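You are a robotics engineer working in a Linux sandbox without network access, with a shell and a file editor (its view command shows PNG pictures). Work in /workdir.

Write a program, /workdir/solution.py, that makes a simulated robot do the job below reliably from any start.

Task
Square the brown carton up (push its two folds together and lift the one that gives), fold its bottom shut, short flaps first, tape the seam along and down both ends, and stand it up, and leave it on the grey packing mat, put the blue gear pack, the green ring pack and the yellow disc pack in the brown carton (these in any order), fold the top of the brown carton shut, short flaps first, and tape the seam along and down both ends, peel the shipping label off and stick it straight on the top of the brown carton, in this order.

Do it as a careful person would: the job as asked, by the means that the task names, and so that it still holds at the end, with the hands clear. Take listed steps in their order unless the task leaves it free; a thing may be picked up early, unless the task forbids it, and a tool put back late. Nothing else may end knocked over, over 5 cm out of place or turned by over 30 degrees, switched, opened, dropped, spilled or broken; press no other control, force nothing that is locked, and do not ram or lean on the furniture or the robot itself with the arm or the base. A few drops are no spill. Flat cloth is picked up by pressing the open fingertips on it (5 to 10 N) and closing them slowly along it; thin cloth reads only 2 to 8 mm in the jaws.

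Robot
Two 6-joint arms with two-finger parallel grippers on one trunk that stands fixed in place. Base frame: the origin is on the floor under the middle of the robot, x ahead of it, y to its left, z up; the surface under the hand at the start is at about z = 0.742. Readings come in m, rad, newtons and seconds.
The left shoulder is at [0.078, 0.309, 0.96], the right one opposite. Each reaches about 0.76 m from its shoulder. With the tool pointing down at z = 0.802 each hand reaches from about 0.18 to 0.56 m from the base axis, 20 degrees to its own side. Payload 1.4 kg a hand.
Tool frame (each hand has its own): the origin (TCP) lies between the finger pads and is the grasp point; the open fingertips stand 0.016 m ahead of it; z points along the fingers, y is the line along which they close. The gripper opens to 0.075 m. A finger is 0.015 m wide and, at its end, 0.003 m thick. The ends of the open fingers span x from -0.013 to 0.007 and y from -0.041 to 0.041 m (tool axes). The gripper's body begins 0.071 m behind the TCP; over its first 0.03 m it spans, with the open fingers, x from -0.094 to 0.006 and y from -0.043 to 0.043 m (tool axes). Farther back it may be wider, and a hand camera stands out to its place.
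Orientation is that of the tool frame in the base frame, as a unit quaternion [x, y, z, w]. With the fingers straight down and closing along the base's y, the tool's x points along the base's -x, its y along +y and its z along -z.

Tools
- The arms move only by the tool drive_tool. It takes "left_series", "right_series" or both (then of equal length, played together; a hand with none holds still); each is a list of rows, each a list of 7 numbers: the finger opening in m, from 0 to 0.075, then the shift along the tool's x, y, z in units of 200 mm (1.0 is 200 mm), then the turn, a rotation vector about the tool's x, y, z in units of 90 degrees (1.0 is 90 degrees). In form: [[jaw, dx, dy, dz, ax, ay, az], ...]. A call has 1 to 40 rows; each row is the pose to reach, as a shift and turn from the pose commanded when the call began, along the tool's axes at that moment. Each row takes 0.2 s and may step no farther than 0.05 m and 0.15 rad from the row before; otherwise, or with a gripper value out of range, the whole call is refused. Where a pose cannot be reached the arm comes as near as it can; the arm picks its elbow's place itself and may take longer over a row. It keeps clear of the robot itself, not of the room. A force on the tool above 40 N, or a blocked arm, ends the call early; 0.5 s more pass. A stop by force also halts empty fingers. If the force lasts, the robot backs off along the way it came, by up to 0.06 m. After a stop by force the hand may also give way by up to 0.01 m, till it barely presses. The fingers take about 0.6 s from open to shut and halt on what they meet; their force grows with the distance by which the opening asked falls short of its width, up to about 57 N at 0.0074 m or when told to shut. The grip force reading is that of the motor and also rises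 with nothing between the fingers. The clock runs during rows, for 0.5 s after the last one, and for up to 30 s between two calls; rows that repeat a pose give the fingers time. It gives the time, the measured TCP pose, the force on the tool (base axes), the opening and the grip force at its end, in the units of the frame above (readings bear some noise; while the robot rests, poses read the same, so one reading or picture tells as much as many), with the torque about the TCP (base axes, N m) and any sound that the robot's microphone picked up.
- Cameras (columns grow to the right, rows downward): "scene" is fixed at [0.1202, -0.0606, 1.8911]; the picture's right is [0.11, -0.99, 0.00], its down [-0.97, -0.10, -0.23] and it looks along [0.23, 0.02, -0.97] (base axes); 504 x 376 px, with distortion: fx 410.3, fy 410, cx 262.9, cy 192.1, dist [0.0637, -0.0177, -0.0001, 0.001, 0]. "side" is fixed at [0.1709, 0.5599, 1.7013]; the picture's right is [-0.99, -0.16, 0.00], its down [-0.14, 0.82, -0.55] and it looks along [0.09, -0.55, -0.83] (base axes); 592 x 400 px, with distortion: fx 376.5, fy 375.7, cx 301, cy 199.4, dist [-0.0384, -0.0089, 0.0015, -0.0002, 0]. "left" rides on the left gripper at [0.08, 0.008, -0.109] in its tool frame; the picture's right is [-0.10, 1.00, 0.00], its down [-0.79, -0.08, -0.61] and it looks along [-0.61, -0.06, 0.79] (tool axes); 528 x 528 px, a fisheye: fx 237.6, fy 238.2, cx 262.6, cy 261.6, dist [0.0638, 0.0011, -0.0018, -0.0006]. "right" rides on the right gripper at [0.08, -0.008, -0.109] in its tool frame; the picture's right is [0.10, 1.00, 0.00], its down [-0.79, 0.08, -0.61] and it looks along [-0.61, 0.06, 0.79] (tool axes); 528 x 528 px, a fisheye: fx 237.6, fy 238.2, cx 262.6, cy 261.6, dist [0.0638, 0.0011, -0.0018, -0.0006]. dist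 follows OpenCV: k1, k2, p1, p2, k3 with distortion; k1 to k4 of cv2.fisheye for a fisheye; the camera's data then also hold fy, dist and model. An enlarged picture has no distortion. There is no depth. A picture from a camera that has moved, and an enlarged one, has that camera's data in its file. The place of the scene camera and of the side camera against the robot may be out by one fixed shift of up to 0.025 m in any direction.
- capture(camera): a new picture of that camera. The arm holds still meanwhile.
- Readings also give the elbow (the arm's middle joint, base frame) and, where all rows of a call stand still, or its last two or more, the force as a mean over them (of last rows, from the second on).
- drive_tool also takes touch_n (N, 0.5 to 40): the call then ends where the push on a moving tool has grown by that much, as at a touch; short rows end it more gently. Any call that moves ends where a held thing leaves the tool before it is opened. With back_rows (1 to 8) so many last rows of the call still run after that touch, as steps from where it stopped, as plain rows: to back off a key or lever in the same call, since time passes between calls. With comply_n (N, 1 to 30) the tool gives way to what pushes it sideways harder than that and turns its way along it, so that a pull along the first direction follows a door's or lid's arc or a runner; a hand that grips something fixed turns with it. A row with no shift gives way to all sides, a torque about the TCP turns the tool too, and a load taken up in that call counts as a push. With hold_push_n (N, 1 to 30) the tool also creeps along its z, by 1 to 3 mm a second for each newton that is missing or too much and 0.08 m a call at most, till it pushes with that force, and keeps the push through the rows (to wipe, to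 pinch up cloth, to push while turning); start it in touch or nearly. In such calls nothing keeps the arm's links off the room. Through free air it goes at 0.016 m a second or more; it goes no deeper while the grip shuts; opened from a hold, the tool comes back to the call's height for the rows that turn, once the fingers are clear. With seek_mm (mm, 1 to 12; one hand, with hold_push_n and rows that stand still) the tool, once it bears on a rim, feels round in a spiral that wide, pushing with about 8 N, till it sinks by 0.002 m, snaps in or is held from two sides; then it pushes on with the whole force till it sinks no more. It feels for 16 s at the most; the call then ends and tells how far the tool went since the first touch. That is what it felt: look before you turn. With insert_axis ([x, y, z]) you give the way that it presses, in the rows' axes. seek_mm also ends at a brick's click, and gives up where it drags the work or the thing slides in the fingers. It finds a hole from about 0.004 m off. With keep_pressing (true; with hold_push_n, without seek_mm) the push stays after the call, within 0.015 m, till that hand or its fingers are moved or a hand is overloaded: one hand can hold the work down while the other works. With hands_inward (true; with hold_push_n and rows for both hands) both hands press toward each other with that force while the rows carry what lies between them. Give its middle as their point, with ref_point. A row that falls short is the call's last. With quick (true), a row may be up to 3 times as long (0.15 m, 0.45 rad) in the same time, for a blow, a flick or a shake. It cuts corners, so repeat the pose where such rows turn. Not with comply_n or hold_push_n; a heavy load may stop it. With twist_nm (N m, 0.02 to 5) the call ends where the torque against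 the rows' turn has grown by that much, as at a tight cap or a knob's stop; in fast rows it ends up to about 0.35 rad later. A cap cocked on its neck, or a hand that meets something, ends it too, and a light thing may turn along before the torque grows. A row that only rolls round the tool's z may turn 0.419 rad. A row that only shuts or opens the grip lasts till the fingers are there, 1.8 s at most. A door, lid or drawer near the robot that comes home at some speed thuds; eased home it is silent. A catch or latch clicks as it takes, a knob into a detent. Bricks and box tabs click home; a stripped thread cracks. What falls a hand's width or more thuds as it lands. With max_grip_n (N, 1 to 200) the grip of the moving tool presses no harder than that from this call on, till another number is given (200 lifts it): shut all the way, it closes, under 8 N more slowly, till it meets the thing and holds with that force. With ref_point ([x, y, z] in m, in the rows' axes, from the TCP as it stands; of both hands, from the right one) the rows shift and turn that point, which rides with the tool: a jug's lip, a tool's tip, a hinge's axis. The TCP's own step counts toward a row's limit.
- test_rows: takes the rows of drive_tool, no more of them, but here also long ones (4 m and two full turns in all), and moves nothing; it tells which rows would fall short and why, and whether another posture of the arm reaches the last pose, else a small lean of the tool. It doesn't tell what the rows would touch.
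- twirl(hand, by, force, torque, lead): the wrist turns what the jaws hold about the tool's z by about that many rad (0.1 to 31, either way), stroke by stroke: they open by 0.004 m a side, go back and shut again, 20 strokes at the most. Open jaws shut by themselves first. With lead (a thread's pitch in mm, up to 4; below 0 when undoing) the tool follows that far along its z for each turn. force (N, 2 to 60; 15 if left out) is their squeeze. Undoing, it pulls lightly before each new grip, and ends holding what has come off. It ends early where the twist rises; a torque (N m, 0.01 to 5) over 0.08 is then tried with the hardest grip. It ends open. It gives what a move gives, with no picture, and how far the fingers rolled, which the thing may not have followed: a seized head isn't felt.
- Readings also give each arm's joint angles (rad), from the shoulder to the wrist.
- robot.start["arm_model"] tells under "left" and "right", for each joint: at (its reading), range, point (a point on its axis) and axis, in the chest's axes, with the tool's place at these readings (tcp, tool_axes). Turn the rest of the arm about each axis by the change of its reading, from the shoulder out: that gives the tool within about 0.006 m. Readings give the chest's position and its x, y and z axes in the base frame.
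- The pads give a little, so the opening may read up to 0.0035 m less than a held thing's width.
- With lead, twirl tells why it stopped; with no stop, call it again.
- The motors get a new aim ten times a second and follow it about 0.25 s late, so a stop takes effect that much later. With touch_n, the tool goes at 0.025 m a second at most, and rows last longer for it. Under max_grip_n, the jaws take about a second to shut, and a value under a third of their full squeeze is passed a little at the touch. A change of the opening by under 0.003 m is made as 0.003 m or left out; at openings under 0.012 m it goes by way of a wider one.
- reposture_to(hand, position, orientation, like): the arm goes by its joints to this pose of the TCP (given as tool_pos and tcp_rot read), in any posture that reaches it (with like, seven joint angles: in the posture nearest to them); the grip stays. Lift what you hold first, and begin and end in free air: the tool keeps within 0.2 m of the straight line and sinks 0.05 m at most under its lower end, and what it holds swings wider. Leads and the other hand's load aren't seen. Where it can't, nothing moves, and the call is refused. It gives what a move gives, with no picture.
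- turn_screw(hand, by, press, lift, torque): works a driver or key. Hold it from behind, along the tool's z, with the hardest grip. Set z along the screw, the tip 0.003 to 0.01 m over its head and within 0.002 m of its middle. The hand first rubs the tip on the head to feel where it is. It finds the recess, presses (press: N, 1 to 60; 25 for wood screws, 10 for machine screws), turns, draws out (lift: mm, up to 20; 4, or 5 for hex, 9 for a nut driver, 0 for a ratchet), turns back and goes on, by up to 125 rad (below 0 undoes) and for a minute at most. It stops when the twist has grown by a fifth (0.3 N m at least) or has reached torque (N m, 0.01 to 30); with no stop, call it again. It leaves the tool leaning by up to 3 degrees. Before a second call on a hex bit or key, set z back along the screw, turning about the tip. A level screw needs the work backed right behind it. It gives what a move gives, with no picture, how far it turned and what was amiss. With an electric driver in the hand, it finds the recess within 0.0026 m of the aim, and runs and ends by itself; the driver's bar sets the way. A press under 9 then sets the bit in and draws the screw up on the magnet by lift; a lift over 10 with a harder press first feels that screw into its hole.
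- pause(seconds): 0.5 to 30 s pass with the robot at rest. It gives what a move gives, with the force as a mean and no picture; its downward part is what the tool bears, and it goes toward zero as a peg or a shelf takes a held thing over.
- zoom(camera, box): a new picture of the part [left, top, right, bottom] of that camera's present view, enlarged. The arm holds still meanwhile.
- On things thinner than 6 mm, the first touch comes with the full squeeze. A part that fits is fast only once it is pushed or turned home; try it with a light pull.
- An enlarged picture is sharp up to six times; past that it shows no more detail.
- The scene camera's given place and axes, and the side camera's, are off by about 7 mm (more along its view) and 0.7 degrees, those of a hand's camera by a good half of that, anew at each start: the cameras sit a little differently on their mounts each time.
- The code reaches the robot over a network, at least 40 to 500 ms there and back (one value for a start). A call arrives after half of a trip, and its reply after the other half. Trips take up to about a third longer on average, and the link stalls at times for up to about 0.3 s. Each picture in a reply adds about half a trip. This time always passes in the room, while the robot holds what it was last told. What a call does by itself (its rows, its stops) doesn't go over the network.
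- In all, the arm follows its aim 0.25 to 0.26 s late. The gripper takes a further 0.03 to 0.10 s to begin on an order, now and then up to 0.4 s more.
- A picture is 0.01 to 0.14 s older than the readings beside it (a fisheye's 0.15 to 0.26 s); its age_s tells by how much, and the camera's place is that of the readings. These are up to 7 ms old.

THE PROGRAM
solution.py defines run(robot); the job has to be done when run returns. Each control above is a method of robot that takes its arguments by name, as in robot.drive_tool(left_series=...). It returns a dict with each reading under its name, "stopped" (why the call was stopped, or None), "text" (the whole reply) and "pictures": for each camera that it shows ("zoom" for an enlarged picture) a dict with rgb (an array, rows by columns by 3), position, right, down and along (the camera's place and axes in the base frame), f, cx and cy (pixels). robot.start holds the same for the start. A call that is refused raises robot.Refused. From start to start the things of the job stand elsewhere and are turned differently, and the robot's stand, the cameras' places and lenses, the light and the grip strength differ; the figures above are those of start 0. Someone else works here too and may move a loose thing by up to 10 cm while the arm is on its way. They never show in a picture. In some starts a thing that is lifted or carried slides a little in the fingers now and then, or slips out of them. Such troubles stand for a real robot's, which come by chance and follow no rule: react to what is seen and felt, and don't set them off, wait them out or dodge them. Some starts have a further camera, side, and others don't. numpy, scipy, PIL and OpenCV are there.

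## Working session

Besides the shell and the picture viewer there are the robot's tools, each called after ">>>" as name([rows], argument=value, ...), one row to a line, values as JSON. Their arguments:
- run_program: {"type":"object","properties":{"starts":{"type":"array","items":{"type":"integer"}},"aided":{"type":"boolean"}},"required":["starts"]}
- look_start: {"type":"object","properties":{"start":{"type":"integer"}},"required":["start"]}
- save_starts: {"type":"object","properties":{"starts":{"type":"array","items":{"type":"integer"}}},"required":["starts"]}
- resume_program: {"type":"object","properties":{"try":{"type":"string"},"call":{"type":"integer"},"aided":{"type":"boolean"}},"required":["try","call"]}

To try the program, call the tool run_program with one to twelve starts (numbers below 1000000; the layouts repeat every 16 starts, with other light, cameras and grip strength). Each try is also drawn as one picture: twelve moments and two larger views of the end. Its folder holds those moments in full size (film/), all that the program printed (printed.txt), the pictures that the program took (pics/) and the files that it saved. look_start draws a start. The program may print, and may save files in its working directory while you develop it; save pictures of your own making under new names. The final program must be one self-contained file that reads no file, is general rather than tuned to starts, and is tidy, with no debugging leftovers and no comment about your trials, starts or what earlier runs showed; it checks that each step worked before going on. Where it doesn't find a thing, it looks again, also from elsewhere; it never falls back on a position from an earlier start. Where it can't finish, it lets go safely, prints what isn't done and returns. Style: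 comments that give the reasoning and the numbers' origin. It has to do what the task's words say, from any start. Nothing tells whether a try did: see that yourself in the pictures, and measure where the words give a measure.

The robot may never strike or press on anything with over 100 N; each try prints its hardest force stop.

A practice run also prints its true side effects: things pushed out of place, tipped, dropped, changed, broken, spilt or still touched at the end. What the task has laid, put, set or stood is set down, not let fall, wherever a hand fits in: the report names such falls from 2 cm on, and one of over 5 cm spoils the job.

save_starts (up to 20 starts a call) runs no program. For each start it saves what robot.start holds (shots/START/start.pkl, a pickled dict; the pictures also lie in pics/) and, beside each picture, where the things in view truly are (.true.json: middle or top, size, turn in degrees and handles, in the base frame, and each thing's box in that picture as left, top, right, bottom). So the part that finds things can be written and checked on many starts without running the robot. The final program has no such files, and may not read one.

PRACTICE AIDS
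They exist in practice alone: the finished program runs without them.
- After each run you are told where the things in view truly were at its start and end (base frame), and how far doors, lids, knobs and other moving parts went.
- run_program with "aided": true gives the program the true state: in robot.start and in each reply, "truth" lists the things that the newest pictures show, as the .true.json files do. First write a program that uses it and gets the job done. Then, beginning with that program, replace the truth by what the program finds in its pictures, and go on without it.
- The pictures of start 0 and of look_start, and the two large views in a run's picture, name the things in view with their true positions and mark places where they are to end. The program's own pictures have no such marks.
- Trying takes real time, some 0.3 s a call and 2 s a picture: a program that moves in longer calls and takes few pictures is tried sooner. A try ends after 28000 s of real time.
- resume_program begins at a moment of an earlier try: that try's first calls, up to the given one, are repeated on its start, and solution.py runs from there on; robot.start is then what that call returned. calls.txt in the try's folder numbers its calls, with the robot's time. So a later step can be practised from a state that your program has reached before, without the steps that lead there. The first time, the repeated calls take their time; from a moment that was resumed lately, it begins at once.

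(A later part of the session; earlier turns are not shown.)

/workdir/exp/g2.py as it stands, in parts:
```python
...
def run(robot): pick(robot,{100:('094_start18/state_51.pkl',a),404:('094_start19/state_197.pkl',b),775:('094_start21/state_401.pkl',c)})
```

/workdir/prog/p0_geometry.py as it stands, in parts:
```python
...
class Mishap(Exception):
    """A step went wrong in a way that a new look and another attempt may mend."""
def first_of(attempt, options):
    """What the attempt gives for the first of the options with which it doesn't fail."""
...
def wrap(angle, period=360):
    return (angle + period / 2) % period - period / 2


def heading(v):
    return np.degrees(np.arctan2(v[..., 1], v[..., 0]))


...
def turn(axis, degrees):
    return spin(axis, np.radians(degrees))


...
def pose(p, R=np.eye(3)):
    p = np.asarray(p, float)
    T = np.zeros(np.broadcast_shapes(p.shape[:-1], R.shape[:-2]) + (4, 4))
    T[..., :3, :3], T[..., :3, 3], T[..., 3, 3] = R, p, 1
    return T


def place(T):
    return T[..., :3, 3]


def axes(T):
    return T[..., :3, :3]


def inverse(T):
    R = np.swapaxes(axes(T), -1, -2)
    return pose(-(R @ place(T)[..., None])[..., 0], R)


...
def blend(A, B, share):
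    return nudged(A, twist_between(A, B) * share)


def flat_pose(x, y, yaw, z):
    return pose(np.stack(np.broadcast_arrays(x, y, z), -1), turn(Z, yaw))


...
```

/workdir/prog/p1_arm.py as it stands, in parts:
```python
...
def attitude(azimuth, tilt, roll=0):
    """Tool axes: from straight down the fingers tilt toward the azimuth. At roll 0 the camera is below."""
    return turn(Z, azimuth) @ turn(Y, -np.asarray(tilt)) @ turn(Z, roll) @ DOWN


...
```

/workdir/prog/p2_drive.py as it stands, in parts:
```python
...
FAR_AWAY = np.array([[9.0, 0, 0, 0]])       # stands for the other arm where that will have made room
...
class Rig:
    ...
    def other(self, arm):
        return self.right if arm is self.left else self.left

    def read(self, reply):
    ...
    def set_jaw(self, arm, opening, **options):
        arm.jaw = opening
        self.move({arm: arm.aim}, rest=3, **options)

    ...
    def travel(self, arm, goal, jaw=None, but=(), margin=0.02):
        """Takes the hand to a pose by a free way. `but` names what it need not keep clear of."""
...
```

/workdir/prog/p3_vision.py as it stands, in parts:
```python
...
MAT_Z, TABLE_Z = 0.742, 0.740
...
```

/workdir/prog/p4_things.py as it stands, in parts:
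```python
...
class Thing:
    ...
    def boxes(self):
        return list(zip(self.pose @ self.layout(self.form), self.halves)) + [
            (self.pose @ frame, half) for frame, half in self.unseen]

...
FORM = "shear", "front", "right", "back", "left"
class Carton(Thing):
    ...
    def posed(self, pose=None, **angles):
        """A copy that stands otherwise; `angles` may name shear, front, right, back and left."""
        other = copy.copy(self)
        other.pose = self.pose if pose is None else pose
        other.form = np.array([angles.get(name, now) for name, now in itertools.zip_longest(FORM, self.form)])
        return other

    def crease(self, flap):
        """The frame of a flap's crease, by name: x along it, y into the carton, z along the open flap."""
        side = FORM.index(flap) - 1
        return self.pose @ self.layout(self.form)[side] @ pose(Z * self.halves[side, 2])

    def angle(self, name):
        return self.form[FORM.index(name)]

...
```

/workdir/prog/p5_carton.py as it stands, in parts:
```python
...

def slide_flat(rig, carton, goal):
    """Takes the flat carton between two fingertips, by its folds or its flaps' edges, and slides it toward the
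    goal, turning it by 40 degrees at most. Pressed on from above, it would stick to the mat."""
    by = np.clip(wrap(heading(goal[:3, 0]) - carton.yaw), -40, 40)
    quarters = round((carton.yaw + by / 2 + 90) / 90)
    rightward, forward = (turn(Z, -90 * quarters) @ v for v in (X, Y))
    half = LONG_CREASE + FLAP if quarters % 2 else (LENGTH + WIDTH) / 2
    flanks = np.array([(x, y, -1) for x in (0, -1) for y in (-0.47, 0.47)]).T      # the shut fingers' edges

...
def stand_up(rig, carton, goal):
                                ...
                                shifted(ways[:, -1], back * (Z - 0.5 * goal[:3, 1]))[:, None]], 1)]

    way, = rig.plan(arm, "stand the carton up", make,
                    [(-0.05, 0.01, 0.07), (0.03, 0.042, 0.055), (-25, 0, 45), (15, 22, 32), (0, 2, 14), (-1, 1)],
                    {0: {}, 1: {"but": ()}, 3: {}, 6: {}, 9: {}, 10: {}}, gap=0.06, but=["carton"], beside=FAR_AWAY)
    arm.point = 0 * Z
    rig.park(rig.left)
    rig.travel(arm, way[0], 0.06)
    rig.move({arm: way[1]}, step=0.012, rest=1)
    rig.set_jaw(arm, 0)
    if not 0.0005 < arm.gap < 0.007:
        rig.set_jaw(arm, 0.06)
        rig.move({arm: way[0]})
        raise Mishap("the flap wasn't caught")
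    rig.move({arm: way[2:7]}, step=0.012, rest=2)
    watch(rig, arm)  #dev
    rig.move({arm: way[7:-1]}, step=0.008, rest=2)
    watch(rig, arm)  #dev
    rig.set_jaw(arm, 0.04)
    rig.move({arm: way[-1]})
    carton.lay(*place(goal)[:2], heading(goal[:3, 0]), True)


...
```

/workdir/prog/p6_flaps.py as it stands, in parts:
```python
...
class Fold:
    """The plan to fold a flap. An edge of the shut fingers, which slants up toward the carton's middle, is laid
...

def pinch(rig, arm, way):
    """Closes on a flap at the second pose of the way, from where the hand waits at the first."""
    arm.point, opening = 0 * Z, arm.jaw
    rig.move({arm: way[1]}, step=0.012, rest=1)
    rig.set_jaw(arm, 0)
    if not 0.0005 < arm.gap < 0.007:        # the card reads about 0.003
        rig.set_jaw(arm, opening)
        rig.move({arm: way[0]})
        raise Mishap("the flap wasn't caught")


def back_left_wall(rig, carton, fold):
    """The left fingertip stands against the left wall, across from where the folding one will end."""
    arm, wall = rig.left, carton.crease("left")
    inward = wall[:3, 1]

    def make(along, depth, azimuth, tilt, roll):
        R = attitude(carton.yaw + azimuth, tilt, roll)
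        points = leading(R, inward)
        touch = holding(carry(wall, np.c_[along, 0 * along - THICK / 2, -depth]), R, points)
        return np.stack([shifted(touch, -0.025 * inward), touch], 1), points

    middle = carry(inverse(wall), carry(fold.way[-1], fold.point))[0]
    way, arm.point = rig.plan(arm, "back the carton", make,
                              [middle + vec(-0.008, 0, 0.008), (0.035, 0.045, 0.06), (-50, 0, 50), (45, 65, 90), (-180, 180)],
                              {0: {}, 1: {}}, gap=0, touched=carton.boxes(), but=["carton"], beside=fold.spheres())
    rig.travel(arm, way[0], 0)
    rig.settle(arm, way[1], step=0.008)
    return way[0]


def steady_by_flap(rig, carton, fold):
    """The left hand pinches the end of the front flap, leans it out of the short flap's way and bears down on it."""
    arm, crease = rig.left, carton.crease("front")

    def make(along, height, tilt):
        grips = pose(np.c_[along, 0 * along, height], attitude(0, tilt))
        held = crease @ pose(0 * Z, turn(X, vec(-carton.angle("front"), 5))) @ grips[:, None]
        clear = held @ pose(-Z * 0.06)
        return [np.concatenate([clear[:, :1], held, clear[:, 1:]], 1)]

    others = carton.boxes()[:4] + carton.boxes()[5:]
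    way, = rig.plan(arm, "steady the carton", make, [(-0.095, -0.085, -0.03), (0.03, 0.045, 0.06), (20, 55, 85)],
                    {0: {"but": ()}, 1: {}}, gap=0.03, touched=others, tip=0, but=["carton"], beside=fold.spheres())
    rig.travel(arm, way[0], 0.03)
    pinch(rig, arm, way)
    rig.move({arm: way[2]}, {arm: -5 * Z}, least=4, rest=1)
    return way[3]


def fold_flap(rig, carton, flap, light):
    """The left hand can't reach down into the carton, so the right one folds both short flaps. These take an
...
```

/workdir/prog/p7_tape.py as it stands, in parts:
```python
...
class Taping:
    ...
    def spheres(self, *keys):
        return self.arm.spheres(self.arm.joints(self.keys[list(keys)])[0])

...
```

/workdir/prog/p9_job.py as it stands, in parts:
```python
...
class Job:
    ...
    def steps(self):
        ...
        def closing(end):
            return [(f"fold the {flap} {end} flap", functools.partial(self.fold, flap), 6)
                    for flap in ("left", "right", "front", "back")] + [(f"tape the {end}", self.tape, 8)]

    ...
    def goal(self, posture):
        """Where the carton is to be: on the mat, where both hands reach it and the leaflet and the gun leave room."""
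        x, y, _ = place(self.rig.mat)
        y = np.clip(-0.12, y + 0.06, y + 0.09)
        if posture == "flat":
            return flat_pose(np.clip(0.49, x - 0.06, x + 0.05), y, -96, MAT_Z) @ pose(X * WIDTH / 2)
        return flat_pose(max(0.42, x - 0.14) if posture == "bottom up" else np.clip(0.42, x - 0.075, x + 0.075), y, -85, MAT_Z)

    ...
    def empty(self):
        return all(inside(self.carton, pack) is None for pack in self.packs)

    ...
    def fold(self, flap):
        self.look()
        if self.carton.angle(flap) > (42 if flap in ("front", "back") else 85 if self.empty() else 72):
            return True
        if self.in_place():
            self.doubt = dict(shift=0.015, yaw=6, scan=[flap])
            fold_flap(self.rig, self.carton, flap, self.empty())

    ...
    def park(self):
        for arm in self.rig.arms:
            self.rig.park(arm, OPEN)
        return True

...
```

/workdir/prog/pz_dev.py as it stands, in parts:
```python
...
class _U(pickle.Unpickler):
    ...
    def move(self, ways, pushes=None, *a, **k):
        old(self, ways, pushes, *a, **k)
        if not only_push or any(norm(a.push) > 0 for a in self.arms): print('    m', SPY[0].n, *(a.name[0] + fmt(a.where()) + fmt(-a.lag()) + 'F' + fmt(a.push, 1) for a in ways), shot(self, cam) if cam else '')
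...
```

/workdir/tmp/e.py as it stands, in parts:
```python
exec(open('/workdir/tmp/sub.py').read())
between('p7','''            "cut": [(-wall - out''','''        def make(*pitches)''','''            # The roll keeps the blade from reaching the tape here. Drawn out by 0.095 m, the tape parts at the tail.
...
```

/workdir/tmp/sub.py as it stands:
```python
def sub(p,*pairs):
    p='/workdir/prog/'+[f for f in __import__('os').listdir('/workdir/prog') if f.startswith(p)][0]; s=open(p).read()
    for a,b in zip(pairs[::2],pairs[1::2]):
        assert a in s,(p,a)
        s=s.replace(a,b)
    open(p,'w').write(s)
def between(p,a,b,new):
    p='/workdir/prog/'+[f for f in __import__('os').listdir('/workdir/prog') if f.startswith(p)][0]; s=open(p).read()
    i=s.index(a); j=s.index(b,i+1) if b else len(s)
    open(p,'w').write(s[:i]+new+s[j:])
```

```bash
cd /workdir; cat prog/p8_fill.py; ls runs | tail -20
```

```text
# ---------------------------------------------------------------------------------------------------------
# The packs. The hand fits into the carton only straight down, lengthwise and within 0.009 m of its middle, and
# the short top flaps need both ends free. So the first long pack is pushed aside, the second one takes its
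# place, and the small one goes on top of that.
# ---------------------------------------------------------------------------------------------------------
FLOOR = 0.009               # over the mat: two layers of flaps and the tape
PACK_OPENING, PACK_SQUEEZE = 0.066, 35
OVER_FLAPS = MAT_Z + 0.235  # a height of the TCP at which a held pack clears the open flaps


def pack_grip(pack, tilt=0, along=0):
    """In the pack's frame: the fingers close across its width and reach 0.014 m down its sides."""
    return holding(np.multiply.outer(along, X) + Z * (pack.halves[0, 2] - 0.014), attitude(0, tilt))


def alike(pack, share):
    """One of the poses in which the pack would lie just as it does, for a share from 0 to 1."""
    count = 2 if pack.halves[0, 0] > 1.2 * pack.halves[0, 1] else 4
    return pack.pose @ pose(0 * Z, turn(Z, np.floor(share * count) * 360 / count))


def way_down(tools, lean):
    """From over the open flaps down to poses of the right hand. So high up, its wrist may have to lean outward."""
    outward = unit((place(tools) - ARM_BASE["right"]) * (1, 1, 0))
    tops = np.concatenate([(OVER_FLAPS - place(tools)[..., 2:]) * Z, np.cross(outward, Z) * np.radians(lean)[..., None]], -1)
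    return np.stack([nudged(tools, tops * np.repeat(shares, 3)) for shares in ((1, 1), (0.65, 0.25), (0.3, 0), (0, 0))], -3)


def inside(carton, pack):
    """Where the pack lies in the carton (along, across, up), or None if it isn't in there."""
    at = carry(inverse(carton.foot), place(pack.pose))
    return at if (np.abs(at) < (LENGTH / 2, WIDTH / 2, 2 * SHORT_CREASE)).all() else None


def take_pack(rig, arm, pack, like, grip):
    pack.pose = like
    pick_up(rig, arm, pack, like @ grip, PACK_OPENING, 2 * pack.halves[0, 1], PACK_SQUEEZE)


def upright_grips(rig, pack, poses):
    """How well the right hand could take the pack from straight above at each of these poses."""
    grips = poses @ pack_grip(pack)
    return np.minimum(*(rig.freedom(rig.right, T, PACK_OPENING, but=[pack.name], beside=FAR_AWAY)
                        for T in (grips, hovering(grips))))


def free_spots(rig, pack):
    """Poses on the table, the freest first; if possible, only those at which the right hand takes the pack upright."""
    near = max(0.25, rig.mat[0, 3] - 0.18)      # the table ends 0.23 m before the mat's middle
    spots = flat_pose(*np.mgrid[near:near + 0.17:0.02, -0.08:0.24:0.02, 0:360:22.5].reshape(3, -1), pack.rest_z)
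    gap = np.min([box_gaps(carry_spheres(spots, pack.spheres), box).min(1) for box in rig.obstacles([pack.name, "table"])], 0)
    spots = spots[np.argsort(-gap)][:max((gap > 0.025).sum(), 1)]
    ready = spots[upright_grips(rig, pack, spots) > 0.6]
    return ready if len(ready) else spots


def bring_pack(rig, pack, spots):
    """A leaning hand reaches farther. It brings the pack to one of the spots."""
    def make(share, tilt, along, rank, way_round):
        likes, grips = alike(pack, share), pack_grip(pack, tilt, along * (pack.halves[0, 0] - 0.016))
        goals = spots[(rank * len(spots)).astype(int)] @ flat_pose(0, 0, 180 * (way_round > 0), 0)
        way = np.stack([likes @ grips, goals @ grips], 1)
        return np.concatenate([way, hovering(way)], 1), likes, goals, grips

    arm, (_, like, goal, grip) = first_of(lambda arm: (arm, rig.plan(
        arm, f"bring the {pack.name}", make, [(0, 1), (-35, 10, 60), (-1, 0, 1), (0, 0, 0.999), (-1, 1)],
        dict.fromkeys(range(4), {}), gap=PACK_OPENING, but=[pack.name], beside=FAR_AWAY)), rig.arms)
    rig.park(rig.other(arm))
    take_pack(rig, arm, pack, like, grip)
    rig.travel(arm, hovering(goal, 0.04) @ inverse(arm.load))
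    set_down(rig, arm, goal, PACK_OPENING)
    rig.park(rig.left)


def lower_pack(rig, carton, across, floor):
    """Takes the held pack down through the middle of the opening, then over to `across`, and sets it down."""
    arm, pack = rig.right, rig.right.held
    opening = 2 * pack.halves[0, 1] + 0.007
    packs = [thing.name for thing in rig.things if thing.name.endswith("pack")]

    def make(way_round, along, middle, lean):
        # A pack that has sunk or tipped in the fingers touches down with its lowest corner.
        below = carry(arm.load, pack.halves[0] * list(itertools.product((-1, 1), repeat=3)))[:, 2].max()
        puts = pose(np.c_[along, middle, 0 * along + floor + below], attitude(180 * (way_round > 0), 0))
        return way_down(carton.foot @ hovering(puts, 0.012), lean), carton.foot @ shifted(puts, np.outer(across - middle, Y))

    def plan():
        return rig.plan(arm, f"put the {pack.name} in", make, [(-1, 1), (-0.012, 0, 0.012), (-0.01, 0, 0.01), (0, 0, 30)],
                        dict.fromkeys(range(4), {}), gap=opening, but=["carton", *packs], touched=carton.boxes(),
                        beside=FAR_AWAY)

    rig.travel(arm, plan()[0][0])
    see_held(rig, arm)
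    confirm(rig, arm, carton)
    way, put = plan()
    arm.point = TIP
    rig.travel(arm, way[0])
    rig.settle(arm, way[1], 0.002, step=0.015)
    rig.move({arm: [way[2], hovering(put, 0.04)]}, step=0.012)
    watch(rig, arm)  #dev
    set_down(rig, arm, put @ arm.load, opening)
    rig.move({arm: way[1::-1]}, step=0.02)


def look_inside(rig, carton, packs):
    """Looks from straight above, past the open flaps, and corrects the poses of the carton and of the packs."""
    arm = rig.right

    def make(azimuth, tilt, roll, height):
        tools = holding(carry(carton.foot, np.outer(height, Z)), attitude(azimuth, tilt, roll), camera_place(arm.name))
        return [only(in_sight(arm, tools, carton.corners()[:32]) > 0.95, tools[:, None])]

    tools, = rig.plan(arm, "look into the carton", make, [(-180, 180), (0, 15, 45), (-180, 180), (0.3, 0.34, 0.4)], {0: {}})
    rig.travel(arm, tools[0])
    view, before = take_view(rig, arm), carton.pose
    carton.fit([view], np.r_[on_table(0.01, 4), np.full(9, 2)], reaches=(14, 10, 7, 5, 3))
    report(rig, carton, [view], (before, 0))  #dev
    for pack in packs:
        pack.pose = carton.pose @ inverse(before) @ pack.pose
        old = pack.pose  #dev
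        pack.fit([view], np.r_[0.015, 0.015, 0.002, np.radians([2, 2, 10])], (400, 150, 150))
        report(rig, pack, [view], (old, 0))  #dev


def push_aside(rig, carton, pack, side):
    """The shut fingertips go down beside the pack and push it to a long wall."""
    arm, (along, across, up) = rig.right, inside(carton, pack)
    behind, last = side * across - pack.halves[0, 1], WIDTH / 2 - 2 * pack.halves[0, 1]
    # 0.012 m above their end, where they meet the pack's edge, the fingers are 0.009 m thick on either side.
    track = np.array([(np.clip(along, -0.006, 0.006), side * b, up + pack.halves[0, 2] + z) for b, z in (
        (behind - 0.016, 0.01), (behind - 0.016, -0.012), (behind - 0.009, -0.012), (last - 0.009, -0.012), (last - 0.018, 0.01))])

    def make(way_round, first, second, lean):
        leans = side * (np.outer(first, (1, 1, 1, 0, 0)) + np.outer(second, (0, 0, 0, 1, 1)))
        way = carton.foot @ holding(track, turn(X, leans) @ attitude(180 * (way_round > 0), 0)[:, None])
        return [np.concatenate([way_down(way[:, 0], lean), way[:, 1:-1], way_down(way[:, -1], lean)[:, ::-1]], 1)]

    way, = rig.plan(arm, f"push the {pack.name} aside", make, [(-1, 1), (-20, -5, 5), (-5, 0, 15), (0, 0, 30)],
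                    dict.fromkeys((0, 1, 2, 4, 6, 9, 10), {}), gap=0, but=["carton", pack.name],
                    touched=carton.boxes(), beside=FAR_AWAY)
    arm.point = TIP
    rig.travel(arm, way[0], 0)
    rig.move({arm: way[1:3]}, step=0.02)
    rig.settle(arm, way[3], 0.002, step=0.015)
    rig.move({arm: way[4:6]}, step=0.005)
    rig.move({arm: way[6]}, {arm: 0.5 * 9.81 * pack.mass * side * carton.pose[:3, 1]}, step=0.004, rest=3)
    watch(rig, arm)  #dev
    rig.move({arm: way[7:]}, {arm: np.zeros((4, 3))}, step=0.02, least=2)
    pack.pose = shifted(pack.pose, side * (last - behind) * carton.pose[:3, 1])


# ---------------------------------------------------------------------------------------------------------
# The label. The leaflet shows it square to the seam, between the seam and a long edge.
# ---------------------------------------------------------------------------------------------------------
class Labelling:
    """The plan to pinch the label where it sticks out of the feeder, peel it off and lay it on the carton. It clings
    to the lower finger, so the other hand's fingertip holds it down while that finger draws back."""

    def __init__(self, rig, arm, feeder, carton):
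        self.rig, self.arm, self.helper, self.feeder, self.carton = rig, arm, rig.other(arm), feeder, carton
        label = feeder.pose @ pose(LABEL_PLACE)

        def make(along, azimuth, tilt, side, across, way_round):
            pinches, roll = np.outer(along, X) - 0.012 * Y, 90 * np.sign(side)
            peel = label @ holding(pinches, attitude(90 + azimuth, tilt, roll))
            spots = carton.pose @ flat_pose(0, np.sign(across) * 0.036, np.sign(way_round) * 90, LONG_CREASE + THICK / 2)
            # The label curls a little toward the fingers, so these land 0.005 m nearer to its middle.
            lay = spots @ holding(pinches + vec(0, 0.005, 0.003), attitude(90 + azimuth, 55, roll))
            return np.stack([peel @ pose(-0.04 * Z), peel, shifted(peel, 0.03 * Z - 0.01 * label[:3, 1]),
                             shifted(peel, 0.08 * Z - 0.03 * label[:3, 1]), hovering(lay, 0.04), lay], 1), spots

        self.way, self.spot = rig.plan(
            arm, "peel the label", make, [(-0.02, 0, 0.02), (-75, 0, 75), (45, 60, 80), (-1, 1), (-1, 1), (-1, 1)],
            {0: {}, 1: {"touched": feeder.boxes()[:1], "but": ["feeder"]}, 3: {}, 4: {},
             5: {"gap": 0, "touched": carton.boxes(), "but": ["carton"], "tip": 0.05}}, gap=0.02, beside=FAR_AWAY)

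    def peel(self):
        rig, arm = self.rig, self.arm
        arm.point = TIP
        rig.park(self.helper)
        rig.travel(arm, self.way[0], 0.02)
        way = confirm(rig, arm, self.feeder) @ self.way[:4]
        rig.settle(arm, way[1], step=0.01)
        rig.set_jaw(arm, 0, max_grip_n=200)
        note('   label gap', arm.gap)  #dev
        rig.move({arm: way[2]}, step=0.005)
        rig.move({arm: way[3]}, step=0.01)

    def plan_presses(self, spots, beside):
        def make(azimuth, tilt, roll):
            R = attitude(azimuth, tilt, roll)
            way = holding(carry(self.spot, spots), R[:, None], leading(R, -Z)[:, None])
            return np.concatenate([hovering(way[:, :1], 0.02), way], 1), leading(R, -Z)

        return self.rig.plan(self.helper, "press the label", make, [(-180, 180), (0, 25, 45), (-180, 180)],
                             dict.fromkeys((0, 1, len(spots)), {}), gap=0, but=["carton"], touched=self.carton.boxes(),
                             beside=beside)

    def stick(self):
        rig, arm, helper = self.rig, self.arm, self.helper
        rig.travel(arm, self.way[4])
        moved = confirm(rig, arm, self.carton)
        lay, self.spot = moved @ self.way[5], moved @ self.spot
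        spheres, ahead = arm.spheres(arm.joints(lay)[0], 0.012), unit(lay[:3, 2] * (1, 1, 0))
        press, helper.point = self.plan_presses([carry(inverse(self.spot), carry(lay, TIP) + 0.021 * ahead) * (1, 1, 0)],
                                                spheres[norm(spheres[:, :3] - place(lay)) > 0.03])
        rig.settle(arm, hovering(lay, 0.012), step=0.01)
        rig.move({arm: hovering(lay, 0.004)}, step=0.003, rest=1)
        rig.move({arm: lay}, {arm: -2 * Z}, step=0.003, rest=2)
        rig.travel(helper, press[0], 0)
        rig.move({helper: press[1]}, step=0.005)
        rig.move({helper: press[1]}, {helper: -8 * Z}, least=3, rest=1)
        watch(rig, arm, helper)  #dev
        rig.move({arm: hovering(lay, 0.002)}, {arm: 0 * Z}, rest=1)
        rig.set_jaw(arm, 0.012)
        rig.shift(arm, 0.003 * Z - 0.036 * ahead, step=0.003, rest=1)
        rig.shift(arm, 0.03 * Z - 0.03 * ahead, step=0.01)
        rig.move({helper: press[0]}, {helper: 0 * Z}, least=2)
        rig.park(arm)

    def smooth(self):
        """Dabs the label down, from its middle to its corners."""
        rig, helper = self.rig, self.helper
        spots = [(x, y, 0) for x in (0, -0.026, 0.026) for y in (-0.013, 0.013)]
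        presses, helper.point = self.plan_presses(spots, self.arm.body())
        rig.travel(helper, presses[0], 0)
        for T in presses[1:]:
            rig.move({helper: [hovering(T, 0.012), T, T, T, hovering(T, 0.012)]},
                     {helper: np.outer((0, 0, -8, -8, 0), Z)}, step=0.008, least=2)
079_start22
080_start22
081_start22
082_start22
083_start22
084_start22
085_start22
086_start22
087_start22
088_start22
089_start22
090_start22
091_start22
092_start22
093_start22
094_start18
094_start19
094_start21
095_start18
096_start19
```

```bash
cd /workdir; cat tmp/k6.py tmp/all.sh tmp/sub.py; cat cal/fake.py; cat lib2.py; cat cal/replay.py
```

```text
# whole job from a given step on the fake: k6.py LEVEL first last layouts
exec(open('/workdir/cal/fake.py').read()); LEVEL=int(sys.argv[1]); first,last=int(sys.argv[2]),int(sys.argv[3])
def mark(job,name): 
    if LEVEL>=0: o.append('%d:'%job.count+fmt([f for f,n in FREE],1,2)); FREE.clear()
_ach=Job.achieve
def achieve(self,what,step,rounds):
    for _ in range(rounds):
        try:
            if step(): return True
        except Mishap as e: o.append(str(e)); return False
Job.achieve=achieve
_print=print
def print(*a,**k):
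    if not str(a[0]).startswith(('Not done','The job')): _print(*a,**k)
for l in (map(int,sys.argv[4:]) if sys.argv[4:] else range(16)):
    t0=time.time(); FREE.clear(); o=[]; rig=fake_rig(l); job=Job(rig.robot); job.rig=rig; job.carton,job.gun,job.feeder,b,g,y=rig.things; job.packs=[g,b,y]; job.gun_home=job.gun.pose; c=job.carton
    def put(g): c.lay(*place(g)[:2],heading(g[:3,0]),True)
    job.count=1; job.achieve('room',job.make_room,6); mark(job,'')
    if first>4: c.form[0]=87; put(job.goal('bottom up'))
    if first>8: c.form[1:5]=53,102,53,102
    if first>9: c.form[1:5]=90,102,90,102
    if first>11: c.form[5:]=c.form[1:5]; c.form[1:5]=0; put(job.goal('upright'))
    if first>14:
        for p,at in zip(job.packs,((0,.048,.027),(0,-.008,.027),(0,-.008,.056))): p.pose=c.foot@pose(at)
    if first>18: c.form[1:5]=53,90,53,90
    if first>19: c.form[1:5]=90
    job.count=first; STOP[0]=last+1; job.work()
    print(l,fmt(place(c.pose)),*o,'%.0fs'%(time.time()-t0),flush=True)
#!/bin/bash
cd /workdir; (timeout 570 python3 tmp/k6.py $1 $2 $3 0 1 2 3 4 5 6 7 > tmp/o1 2>&1 &  timeout 570 python3 tmp/k6.py $1 $2 $3 8 9 10 11 12 13 14 15 > tmp/o2 2>&1; wait); cat tmp/o1 tmp/o2 | cut -c1-260
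def sub(p,*pairs):
    p='/workdir/prog/'+[f for f in __import__('os').listdir('/workdir/prog') if f.startswith(p)][0]; s=open(p).read()
    for a,b in zip(pairs[::2],pairs[1::2]):
        assert a in s,(p,a)
        s=s.replace(a,b)
    open(p,'w').write(s)
def between(p,a,b,new):
    p='/workdir/prog/'+[f for f in __import__('os').listdir('/workdir/prog') if f.startswith(p)][0]; s=open(p).read()
    i=s.index(a); j=s.index(b,i+1) if b else len(s)
    open(p,'w').write(s[:i]+new+s[j:])
"""kinematic stand-in for the robot, to test reach and free ways on all layouts"""
exec(open('/workdir/cal/replay.py').read())
import json
def load_truth(s):
    T={}
    for f in glob.glob('/workdir/shots/%d/pics/*.true.json'%s):
        d=json.load(open(f))
        for t in (d if isinstance(d,list) else d.get('things',d)): T[t['name']]=t
    return T
class Kin:
    class Refused(Exception): pass
    def __init__(s,truth):
        s.T={h:pose((.27,-MIRROR[h]*.47,1.03),attitude(-MIRROR[h]*30,15)) for h in MIRROR}; s.gap={h:.075 for h in MIRROR}; s.start=s.reply(); s.start['truth']=list(truth.values()); s.held=.003
    def reply(s):
        r=dict(text='',stopped=None,time=0)
        for h in MIRROR: r.update({h+'_tool_pos':place(s.T[h]),h+'_tcp_rot':Rotation.from_matrix(axes(s.T[h])).as_quat(),h+'_finger_gap':s.gap[h],h+'_ft_force':[0,0,0]})
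        return r
    def drive_tool(s,**kw):
        for h in MIRROR:
            if h+'_series' in kw: r=np.array(kw[h+'_series'][-1]); s.T[h]=s.T[h]@pose(r[1:4]*.2,from_rotvec(r[4:]*math.pi/2)); s.gap[h]=max(r[0],s.held)
        return s.reply()
    def reposture_to(s,**kw): return s.reply()
def fake_rig(l):
    T=load_truth(l); spy=Spy(Kin(T)); spy.fake=1; rig=Rig(spy); rig.mat=flat_pose(*MATS[l],0,MAT_Z)
    rig.boxes['leaflet']=rig.mat@pose((0.39,-0.09,0.07),turn(Y,36)),vec(.11,.3,.2)
    for a in rig.arms: a.command_for=lambda q,push,before,a=a: chain(a.name,q)[0]; a.link_angles=lambda a=a:a.q; a.error=a.error*0
    rig.lose_step(rig.arms)
    c=Carton(); t=T['brown carton inside']; p=carry(tpose(t,np.eye(4),'top'),vec(.075,.045,0)); c.lay(p[0],p[1],t['yaw'],False)
    gun=new_gun(); gun.pose=flat_pose(MATS[l][0]-.016,MATS[l][1]-.341,10,.769); fe=new_feeder(); fe.pose=tpose(T['shipping label'],np.eye(4))@pose(-LABEL_PLACE)
    ps=[new_pack(k) for k in PACK_SIZES]
    for p,n in zip(ps,('blue gear pack','green ring pack','yellow disc pack')): p.pose=tpose(T[n],np.eye(4))
    rig.things=[c,gun,fe]+ps
    return rig
def take_view(rig,arm):
    class V: frame=arm.aim@pose(camera_place(arm.name)); mount=np.eye(4)
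    return V
def _fit(self,*a,**k): self.share=1; return 1
Thing.fit=_fit
Carton.scan=lambda *a:None

_pick_up=pick_up
def pick_up(rig,arm,thing,grip,opening,width,*a,**k):
    rig.robot.r.held=width; _pick_up(rig,arm,thing,grip,opening,width,*a,**k); rig.robot.r.held=.003
import glob as _g, os as _o
_o.environ['OMP_NUM_THREADS']='1'; _o.environ['OPENBLAS_NUM_THREADS']='1'
for _f in sorted(_g.glob('/workdir/prog/p[0-9z]_*.py')): exec(compile(open(_f).read(),_f,'exec'))
MATS=[(.385,-.25),(.435,-.3),(.385,-.3),(.485,-.2),(.585,-.25),(.535,-.35),(.385,-.25),(.585,-.3),(.385,-.2),(.435,-.25),(.485,-.15),(.435,-.25),(.485,-.25),(.485,-.2),(.385,-.3),(.385,-.25)]
exec(open('/workdir/lib2.py').read())
import sys,time
class Fake:
    class Refused(Exception): pass
    def __init__(s): s.start=dict(left_tool_pos=[.27,.45,.97],right_tool_pos=[.22,-.52,.97],**{h+k:v for h in('left','right') for k,v in(('_tcp_rot',[0,1,0,0]),('_finger_gap',.075),('_ft_force',[0,0,0]))}); s.r0=dict(s.start)
    def set(s,e):
        h=e['h']; s.r=dict(s.r0,pictures={h:e['pic']}); s.r[h+'_tool_pos']=place(e['T']); s.r[h+'_tcp_rot']=Rotation.from_matrix(axes(e['T'])).as_quat(); s.r[h+'_finger_gap']=e['gap']
    def capture(s,camera): return s.r
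def overlay(v,pts=(),sc=.6):
    o=np.ascontiguousarray(v.lens['rgb'][...,::-1]).copy(); o[v.shown==0]=o[v.shown==0]//2+np.uint8([60,0,60])
    for P,c in pts:
        for p in v.project(P): cv2.circle(o,(int(round(p[0])),int(round(p[1]))),1,c,-1)
    return cv2.resize(o,None,fx=sc,fy=sc,interpolation=cv2.INTER_AREA)
def sheet(ims,cols,f='/workdir/tmp/a.png'):
    ims=ims+[0*ims[0]]*(-len(ims)%cols); cv2.imwrite(f,np.vstack([np.hstack(ims[i:i+cols]) for i in range(0,len(ims),cols)]))
def load_run(f):
    d=pickle.load(open(f,'rb')); vs=[unpack_view(v) for v in d['views']]
    W=d['mat']@pose(-vec(*d['truth']['grey packing mat']['top']))   # truth -> model world
    return vs,d['truth'],W,d['mat']
RUNS=sorted(glob.glob('/workdir/runs/06[01]_start*/views.pkl'))
def tpose(t,W,k='centre'): return W@pose(vec(*t[k]),turn(Z,t['yaw']))
def crop(v,c,size,pts=(),px=360):
    """pinhole-like enlargement round the point c"""
    d=unit(c-place(v.frame)); r=unit(np.cross(d,Z)+1e-6); dn=np.cross(d,r); g=(np.arange(px)/px-.5)*size
    P=c+g[None,:,None]*r+g[:,None,None]*dn; uv=v.project(P).astype(np.float32)
    o=cv2.remap(np.ascontiguousarray(v.lens['rgb'][...,::-1]),uv,None,cv2.INTER_CUBIC); m=v.sample(v.shown,uv)==0; o[m]=o[m]//2+np.uint8([40,0,40])
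    e=place(v.frame); D=norm(c-e)
    for Q,col in pts:
        if len(Q)==0: continue
        w=Q-e; w=w*(D/(w@d))[:,None]
        for a,b in zip((w@r/size+.5)*px,(w@dn/size+.5)*px):
            if abs(a)<5000 and abs(b)<5000: cv2.circle(o,(int(round(a)),int(round(b))),1,col,-1)
    return o
def best_views(vs,c,n): return sorted([v for v in vs if v.sees(c[None])[0]],key=lambda v:norm(place(v.frame)-c))[:n]
def outl(t,v):
    F=t.frames(np.r_[np.zeros(6),t.form]); part,local,*_=t.outline(v,F); return np.einsum("nij,nj->ni",axes(F)[part],local)+place(F)[part]
```

```bash
cd /workdir; cp -r prog prog_bak_096; cat > tmp/ed1.py <<'EOF'
exec(open('/workdir/tmp/sub.py').read())
between('p6','def pinch(rig, arm, way):','def back_left_wall','''class Pinch:
    """The plan to pinch a long flap and to lead it through some states of the carton. A push on a flap would slide or
    tip the light carton; the pinch turns it while the hand bears straight down."""
    OPENING = 0.03

    def __init__(self, rig, arm, flap, states, beside=FAR_AWAY):
        self.rig, self.arm = rig, arm
        frames = np.array([state.crease(flap) @ pose(0 * Z, turn(X, -state.angle(flap))) for state in states])

        def make(end, along, height, tilt, side, lead):
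            grips = pose(np.c_[np.sign(end) * along, 0 * along, height], attitude(180 * (end > 0), tilt, 180 * (side > 0)))
            held = frames @ grips[:, None]
            held[:, 0, :3, :3] = turn(frames[0, :3, 0], -lead) @ axes(held[:, 0])    # the jaws may begin ahead of the flap
            clear = held @ pose(-Z * 0.055)
            return [np.concatenate([clear[:, :1], held, clear[:, -1:]], 1)]

        checks = {0: {"touched": states[0].boxes()}, len(states) + 1: {"touched": states[-1].boxes()}}
        for k, state in enumerate(states):
            others = [box for part, box in enumerate(state.boxes()) if part != 3 + FORM.index(flap)]
            checks[k + 1] = {"touched": others, "gap": self.OPENING * (state in (states[0], states[-1]))}
        self.way, = rig.plan(arm, f"pinch the {flap} flap", make,
                             [(-1, 1), (0.03, 0.09, 0.1), (0.04, 0.055, 0.064), (0, 55, 110), (-1, 1), (0, 0, 20)],
                             dict(sorted(checks.items())), gap=self.OPENING, but=["carton"], tip=0, beside=beside)

    def take(self):
        rig, arm = self.rig, self.arm
        arm.point = 0 * Z
        rig.travel(arm, self.way[0], self.OPENING)
        pinch(rig, arm, self.way)

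    def lead(self, weight, **options):
        self.rig.move({self.arm: self.way[2:-1]}, {self.arm: np.tile(-weight * Z, (len(self.way) - 3, 1))}, least=3, **options)

    def let_go(self):
        rig, arm = self.rig, self.arm
        rig.move({arm: arm.aim}, {arm: 0 * Z}, least=2)
        rig.set_jaw(arm, self.OPENING)
        rig.move({arm: self.way[-1]}, step=0.015)


def fold_long_flap(rig, carton, flap):
    """At 77 degrees the lower finger comes to lie on the end wall."""
    angles = carton.angle(flap), *np.linspace(max(carton.angle(flap), 0), 77, 5)[1:], 41
    states = [carton.posed(**{flap: angle}) for angle in angles]
    grip = first_of(lambda arm: Pinch(rig, arm, flap, states), rig.arms[::1 if flap == "front" else -1])
    rig.park(rig.other(grip.arm))
    grip.take()
    grip.lead(6, step=0.008)
    grip.let_go()
    carton.form = states[-1].form


def drag_carton(rig, carton, goal):
    """Draws the standing carton along by a long flap, turning it by 45 degrees at most."""
    by = np.clip(wrap(heading(goal[:3, 0]) - carton.yaw), -45, 45)

    def plan(option):
        share, flap, arm = option
        feet = blend(carton.foot, flat_pose(*place(goal)[:2], carton.yaw + by, MAT_Z), np.linspace(0, share, 3)[:, None])
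        states = [carton.posed(foot @ inverse(carton.foot) @ carton.pose) for foot in feet]
        return Pinch(rig, arm, flap, states), states[-1]

    grip, end = first_of(plan, list(itertools.product((1, 0.5), ("front", "back"), rig.arms)))
    rig.park(rig.other(grip.arm))
    grip.take()
    grip.lead(0, step=0.008, rest=3)
    grip.let_go()
    carton.pose = end.pose


''')
between('p6','def steady_by_flap',None,'''def fold_short_flap(rig, carton, flap, light):
    """The left hand can't reach down into the carton, so the right one folds both short flaps. These take an outward
    push in the end, from which a light carton would tip. For the left flap a fingertip backs it; for the right one
    the left hand pinches the front flap, leans it out of the way and bears down on it."""
    fold = Fold(rig, rig.right, carton, flap)
    if not light:
        rig.park(rig.left)
        return fold.run(rig)
    rig.park(rig.right)
    if flap == "left":
        clear = back_left_wall(rig, carton, fold)
        fold.run(rig)
        return rig.move({rig.left: clear})
    grip = Pinch(rig, rig.left, "front", [carton, carton.posed(front=-5)], fold.spheres())
    grip.take()
    grip.lead(5, rest=1)
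    fold.run(rig)
    grip.let_go()
''')
sub('p5','''def slide_flat(''','''def pinch(rig, arm, way):
    """Closes on a flap at the second pose of the way, from where the hand waits at the first."""
    arm.point, opening = 0 * Z, arm.jaw
    rig.move({arm: way[1]}, step=0.012, rest=1)
    rig.set_jaw(arm, 0, max_grip_n=200)
    if not 0.0005 < arm.gap < 0.007:        # the card reads about 0.003
        rig.set_jaw(arm, opening)
        rig.move({arm: way[0]})
        raise Mishap("the flap wasn't caught")


def slide_flat(''','''    rig.move({arm: way[1]}, step=0.012, rest=1)
    rig.set_jaw(arm, 0)
    if not 0.0005 < arm.gap < 0.007:
        rig.set_jaw(arm, 0.06)
        rig.move({arm: way[0]})
        raise Mishap("the flap wasn't caught")
''','''    pinch(rig, arm, way)
''')
sub('p9','''            fold_flap(self.rig, self.carton, flap, self.empty())''','''            if flap in ("front", "back"):
                fold_long_flap(self.rig, self.carton, flap)
            else:
                fold_short_flap(self.rig, self.carton, flap, self.empty())''','(42 if flap in','(35 if flap in','("left", "right", "front", "back")]','("left", "right", "back", "front")]')
EOF
python3 tmp/ed1.py; sed -i 's/53,102,53,102/41,102,41,102/; s/53,90,53,90/41,90,41,90/' tmp/k6.py; time python3 tmp/k6.py 3 5 8 0 4 5 | cut -c1-200
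```

```text
   plan l bring the blue pack 1.00 [0 10 0 0 63]
   plan r fold the left flap 0.99 [-10 12 104 30]
   plan l back the carton 1.00 [-6 45 1 64 87]
   plan r fold the right flap 0.74 [8 -12 82 35] 13:T5#31=8
   plan l pinch the front flap 1.00 [-133 90 55 66 -1 0]
   plan r pinch the back flap 0.29 [-230 100 59 44 1 20] 0:j4+ 5:T1#41=2
   plan l pinch the front flap 0.50 [-0 100 64 70 -1 6] 5:T6#12=3
0 [420 -160 867] 1:[1.00] 6:[0.99 1.00] 7:[0.74 1.00] 8:[0.29] 9:[0.50] 4s
   plan l bring the green pack 1.00 [1 15 -75 0 1]
   plan r fold the left flap 1.00 [-17 12 102 28]
   plan l back the carton 1.00 [-12 46 -2 65 110]
   plan r fold the right flap 0.75 [-0 -12 85 35] 10:T7#27=12 13:T4#64=15
   plan l pinch the front flap 1.00 [-181 93 51 69 -1 1]
   plan r pinch the back flap 0.23 [-0 100 61 39 1 20] 0:j4+ 5:T1#41=2
   plan l pinch the front flap 0.52 [-1 100 64 69 -1 53] 5:T6#12=3
4 [445 -160 867] 1:[1.00] 6:[1.00 1.00] 7:[0.75 1.00] 8:[0.23] 9:[0.52] 6s
   plan l bring the blue pack -3.26 [1 60 1 4 0] 2:reach
   plan r bring the blue pack 1.00 [262 41 -1 246 160]
   plan r fold the left flap 1.00 [-13 11 96 31]
   plan l back the carton 1.00 [-7 44 6 64 108]
   plan r fold the right flap 0.83 [-0 -8 84 36] 10:T7#27=13 13:T6#77=17
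   plan l pinch the front flap 1.00 [-1 91 54 63 -236 0]
   plan r pinch the back flap -0.01 [-1 100 60 25 213 20] 0:j4+ 5:T1#42=-0
   plan l pinch the back flap 0.28 [264 98 64 76 -0 1] 5:T6#40=1
   plan l pinch the front flap 0.50 [-1 100 64 71 -1 2] 5:T6#12=3
5 [420 -260 867] 1:[-3.26 1.00] 6:[1.00 1.00] 7:[0.83 1.00] 8:[-0.01 0.28] 9:[0.50] 8s
real	0m18.702s
user	0m18.391s
sys	0m0.226s
```

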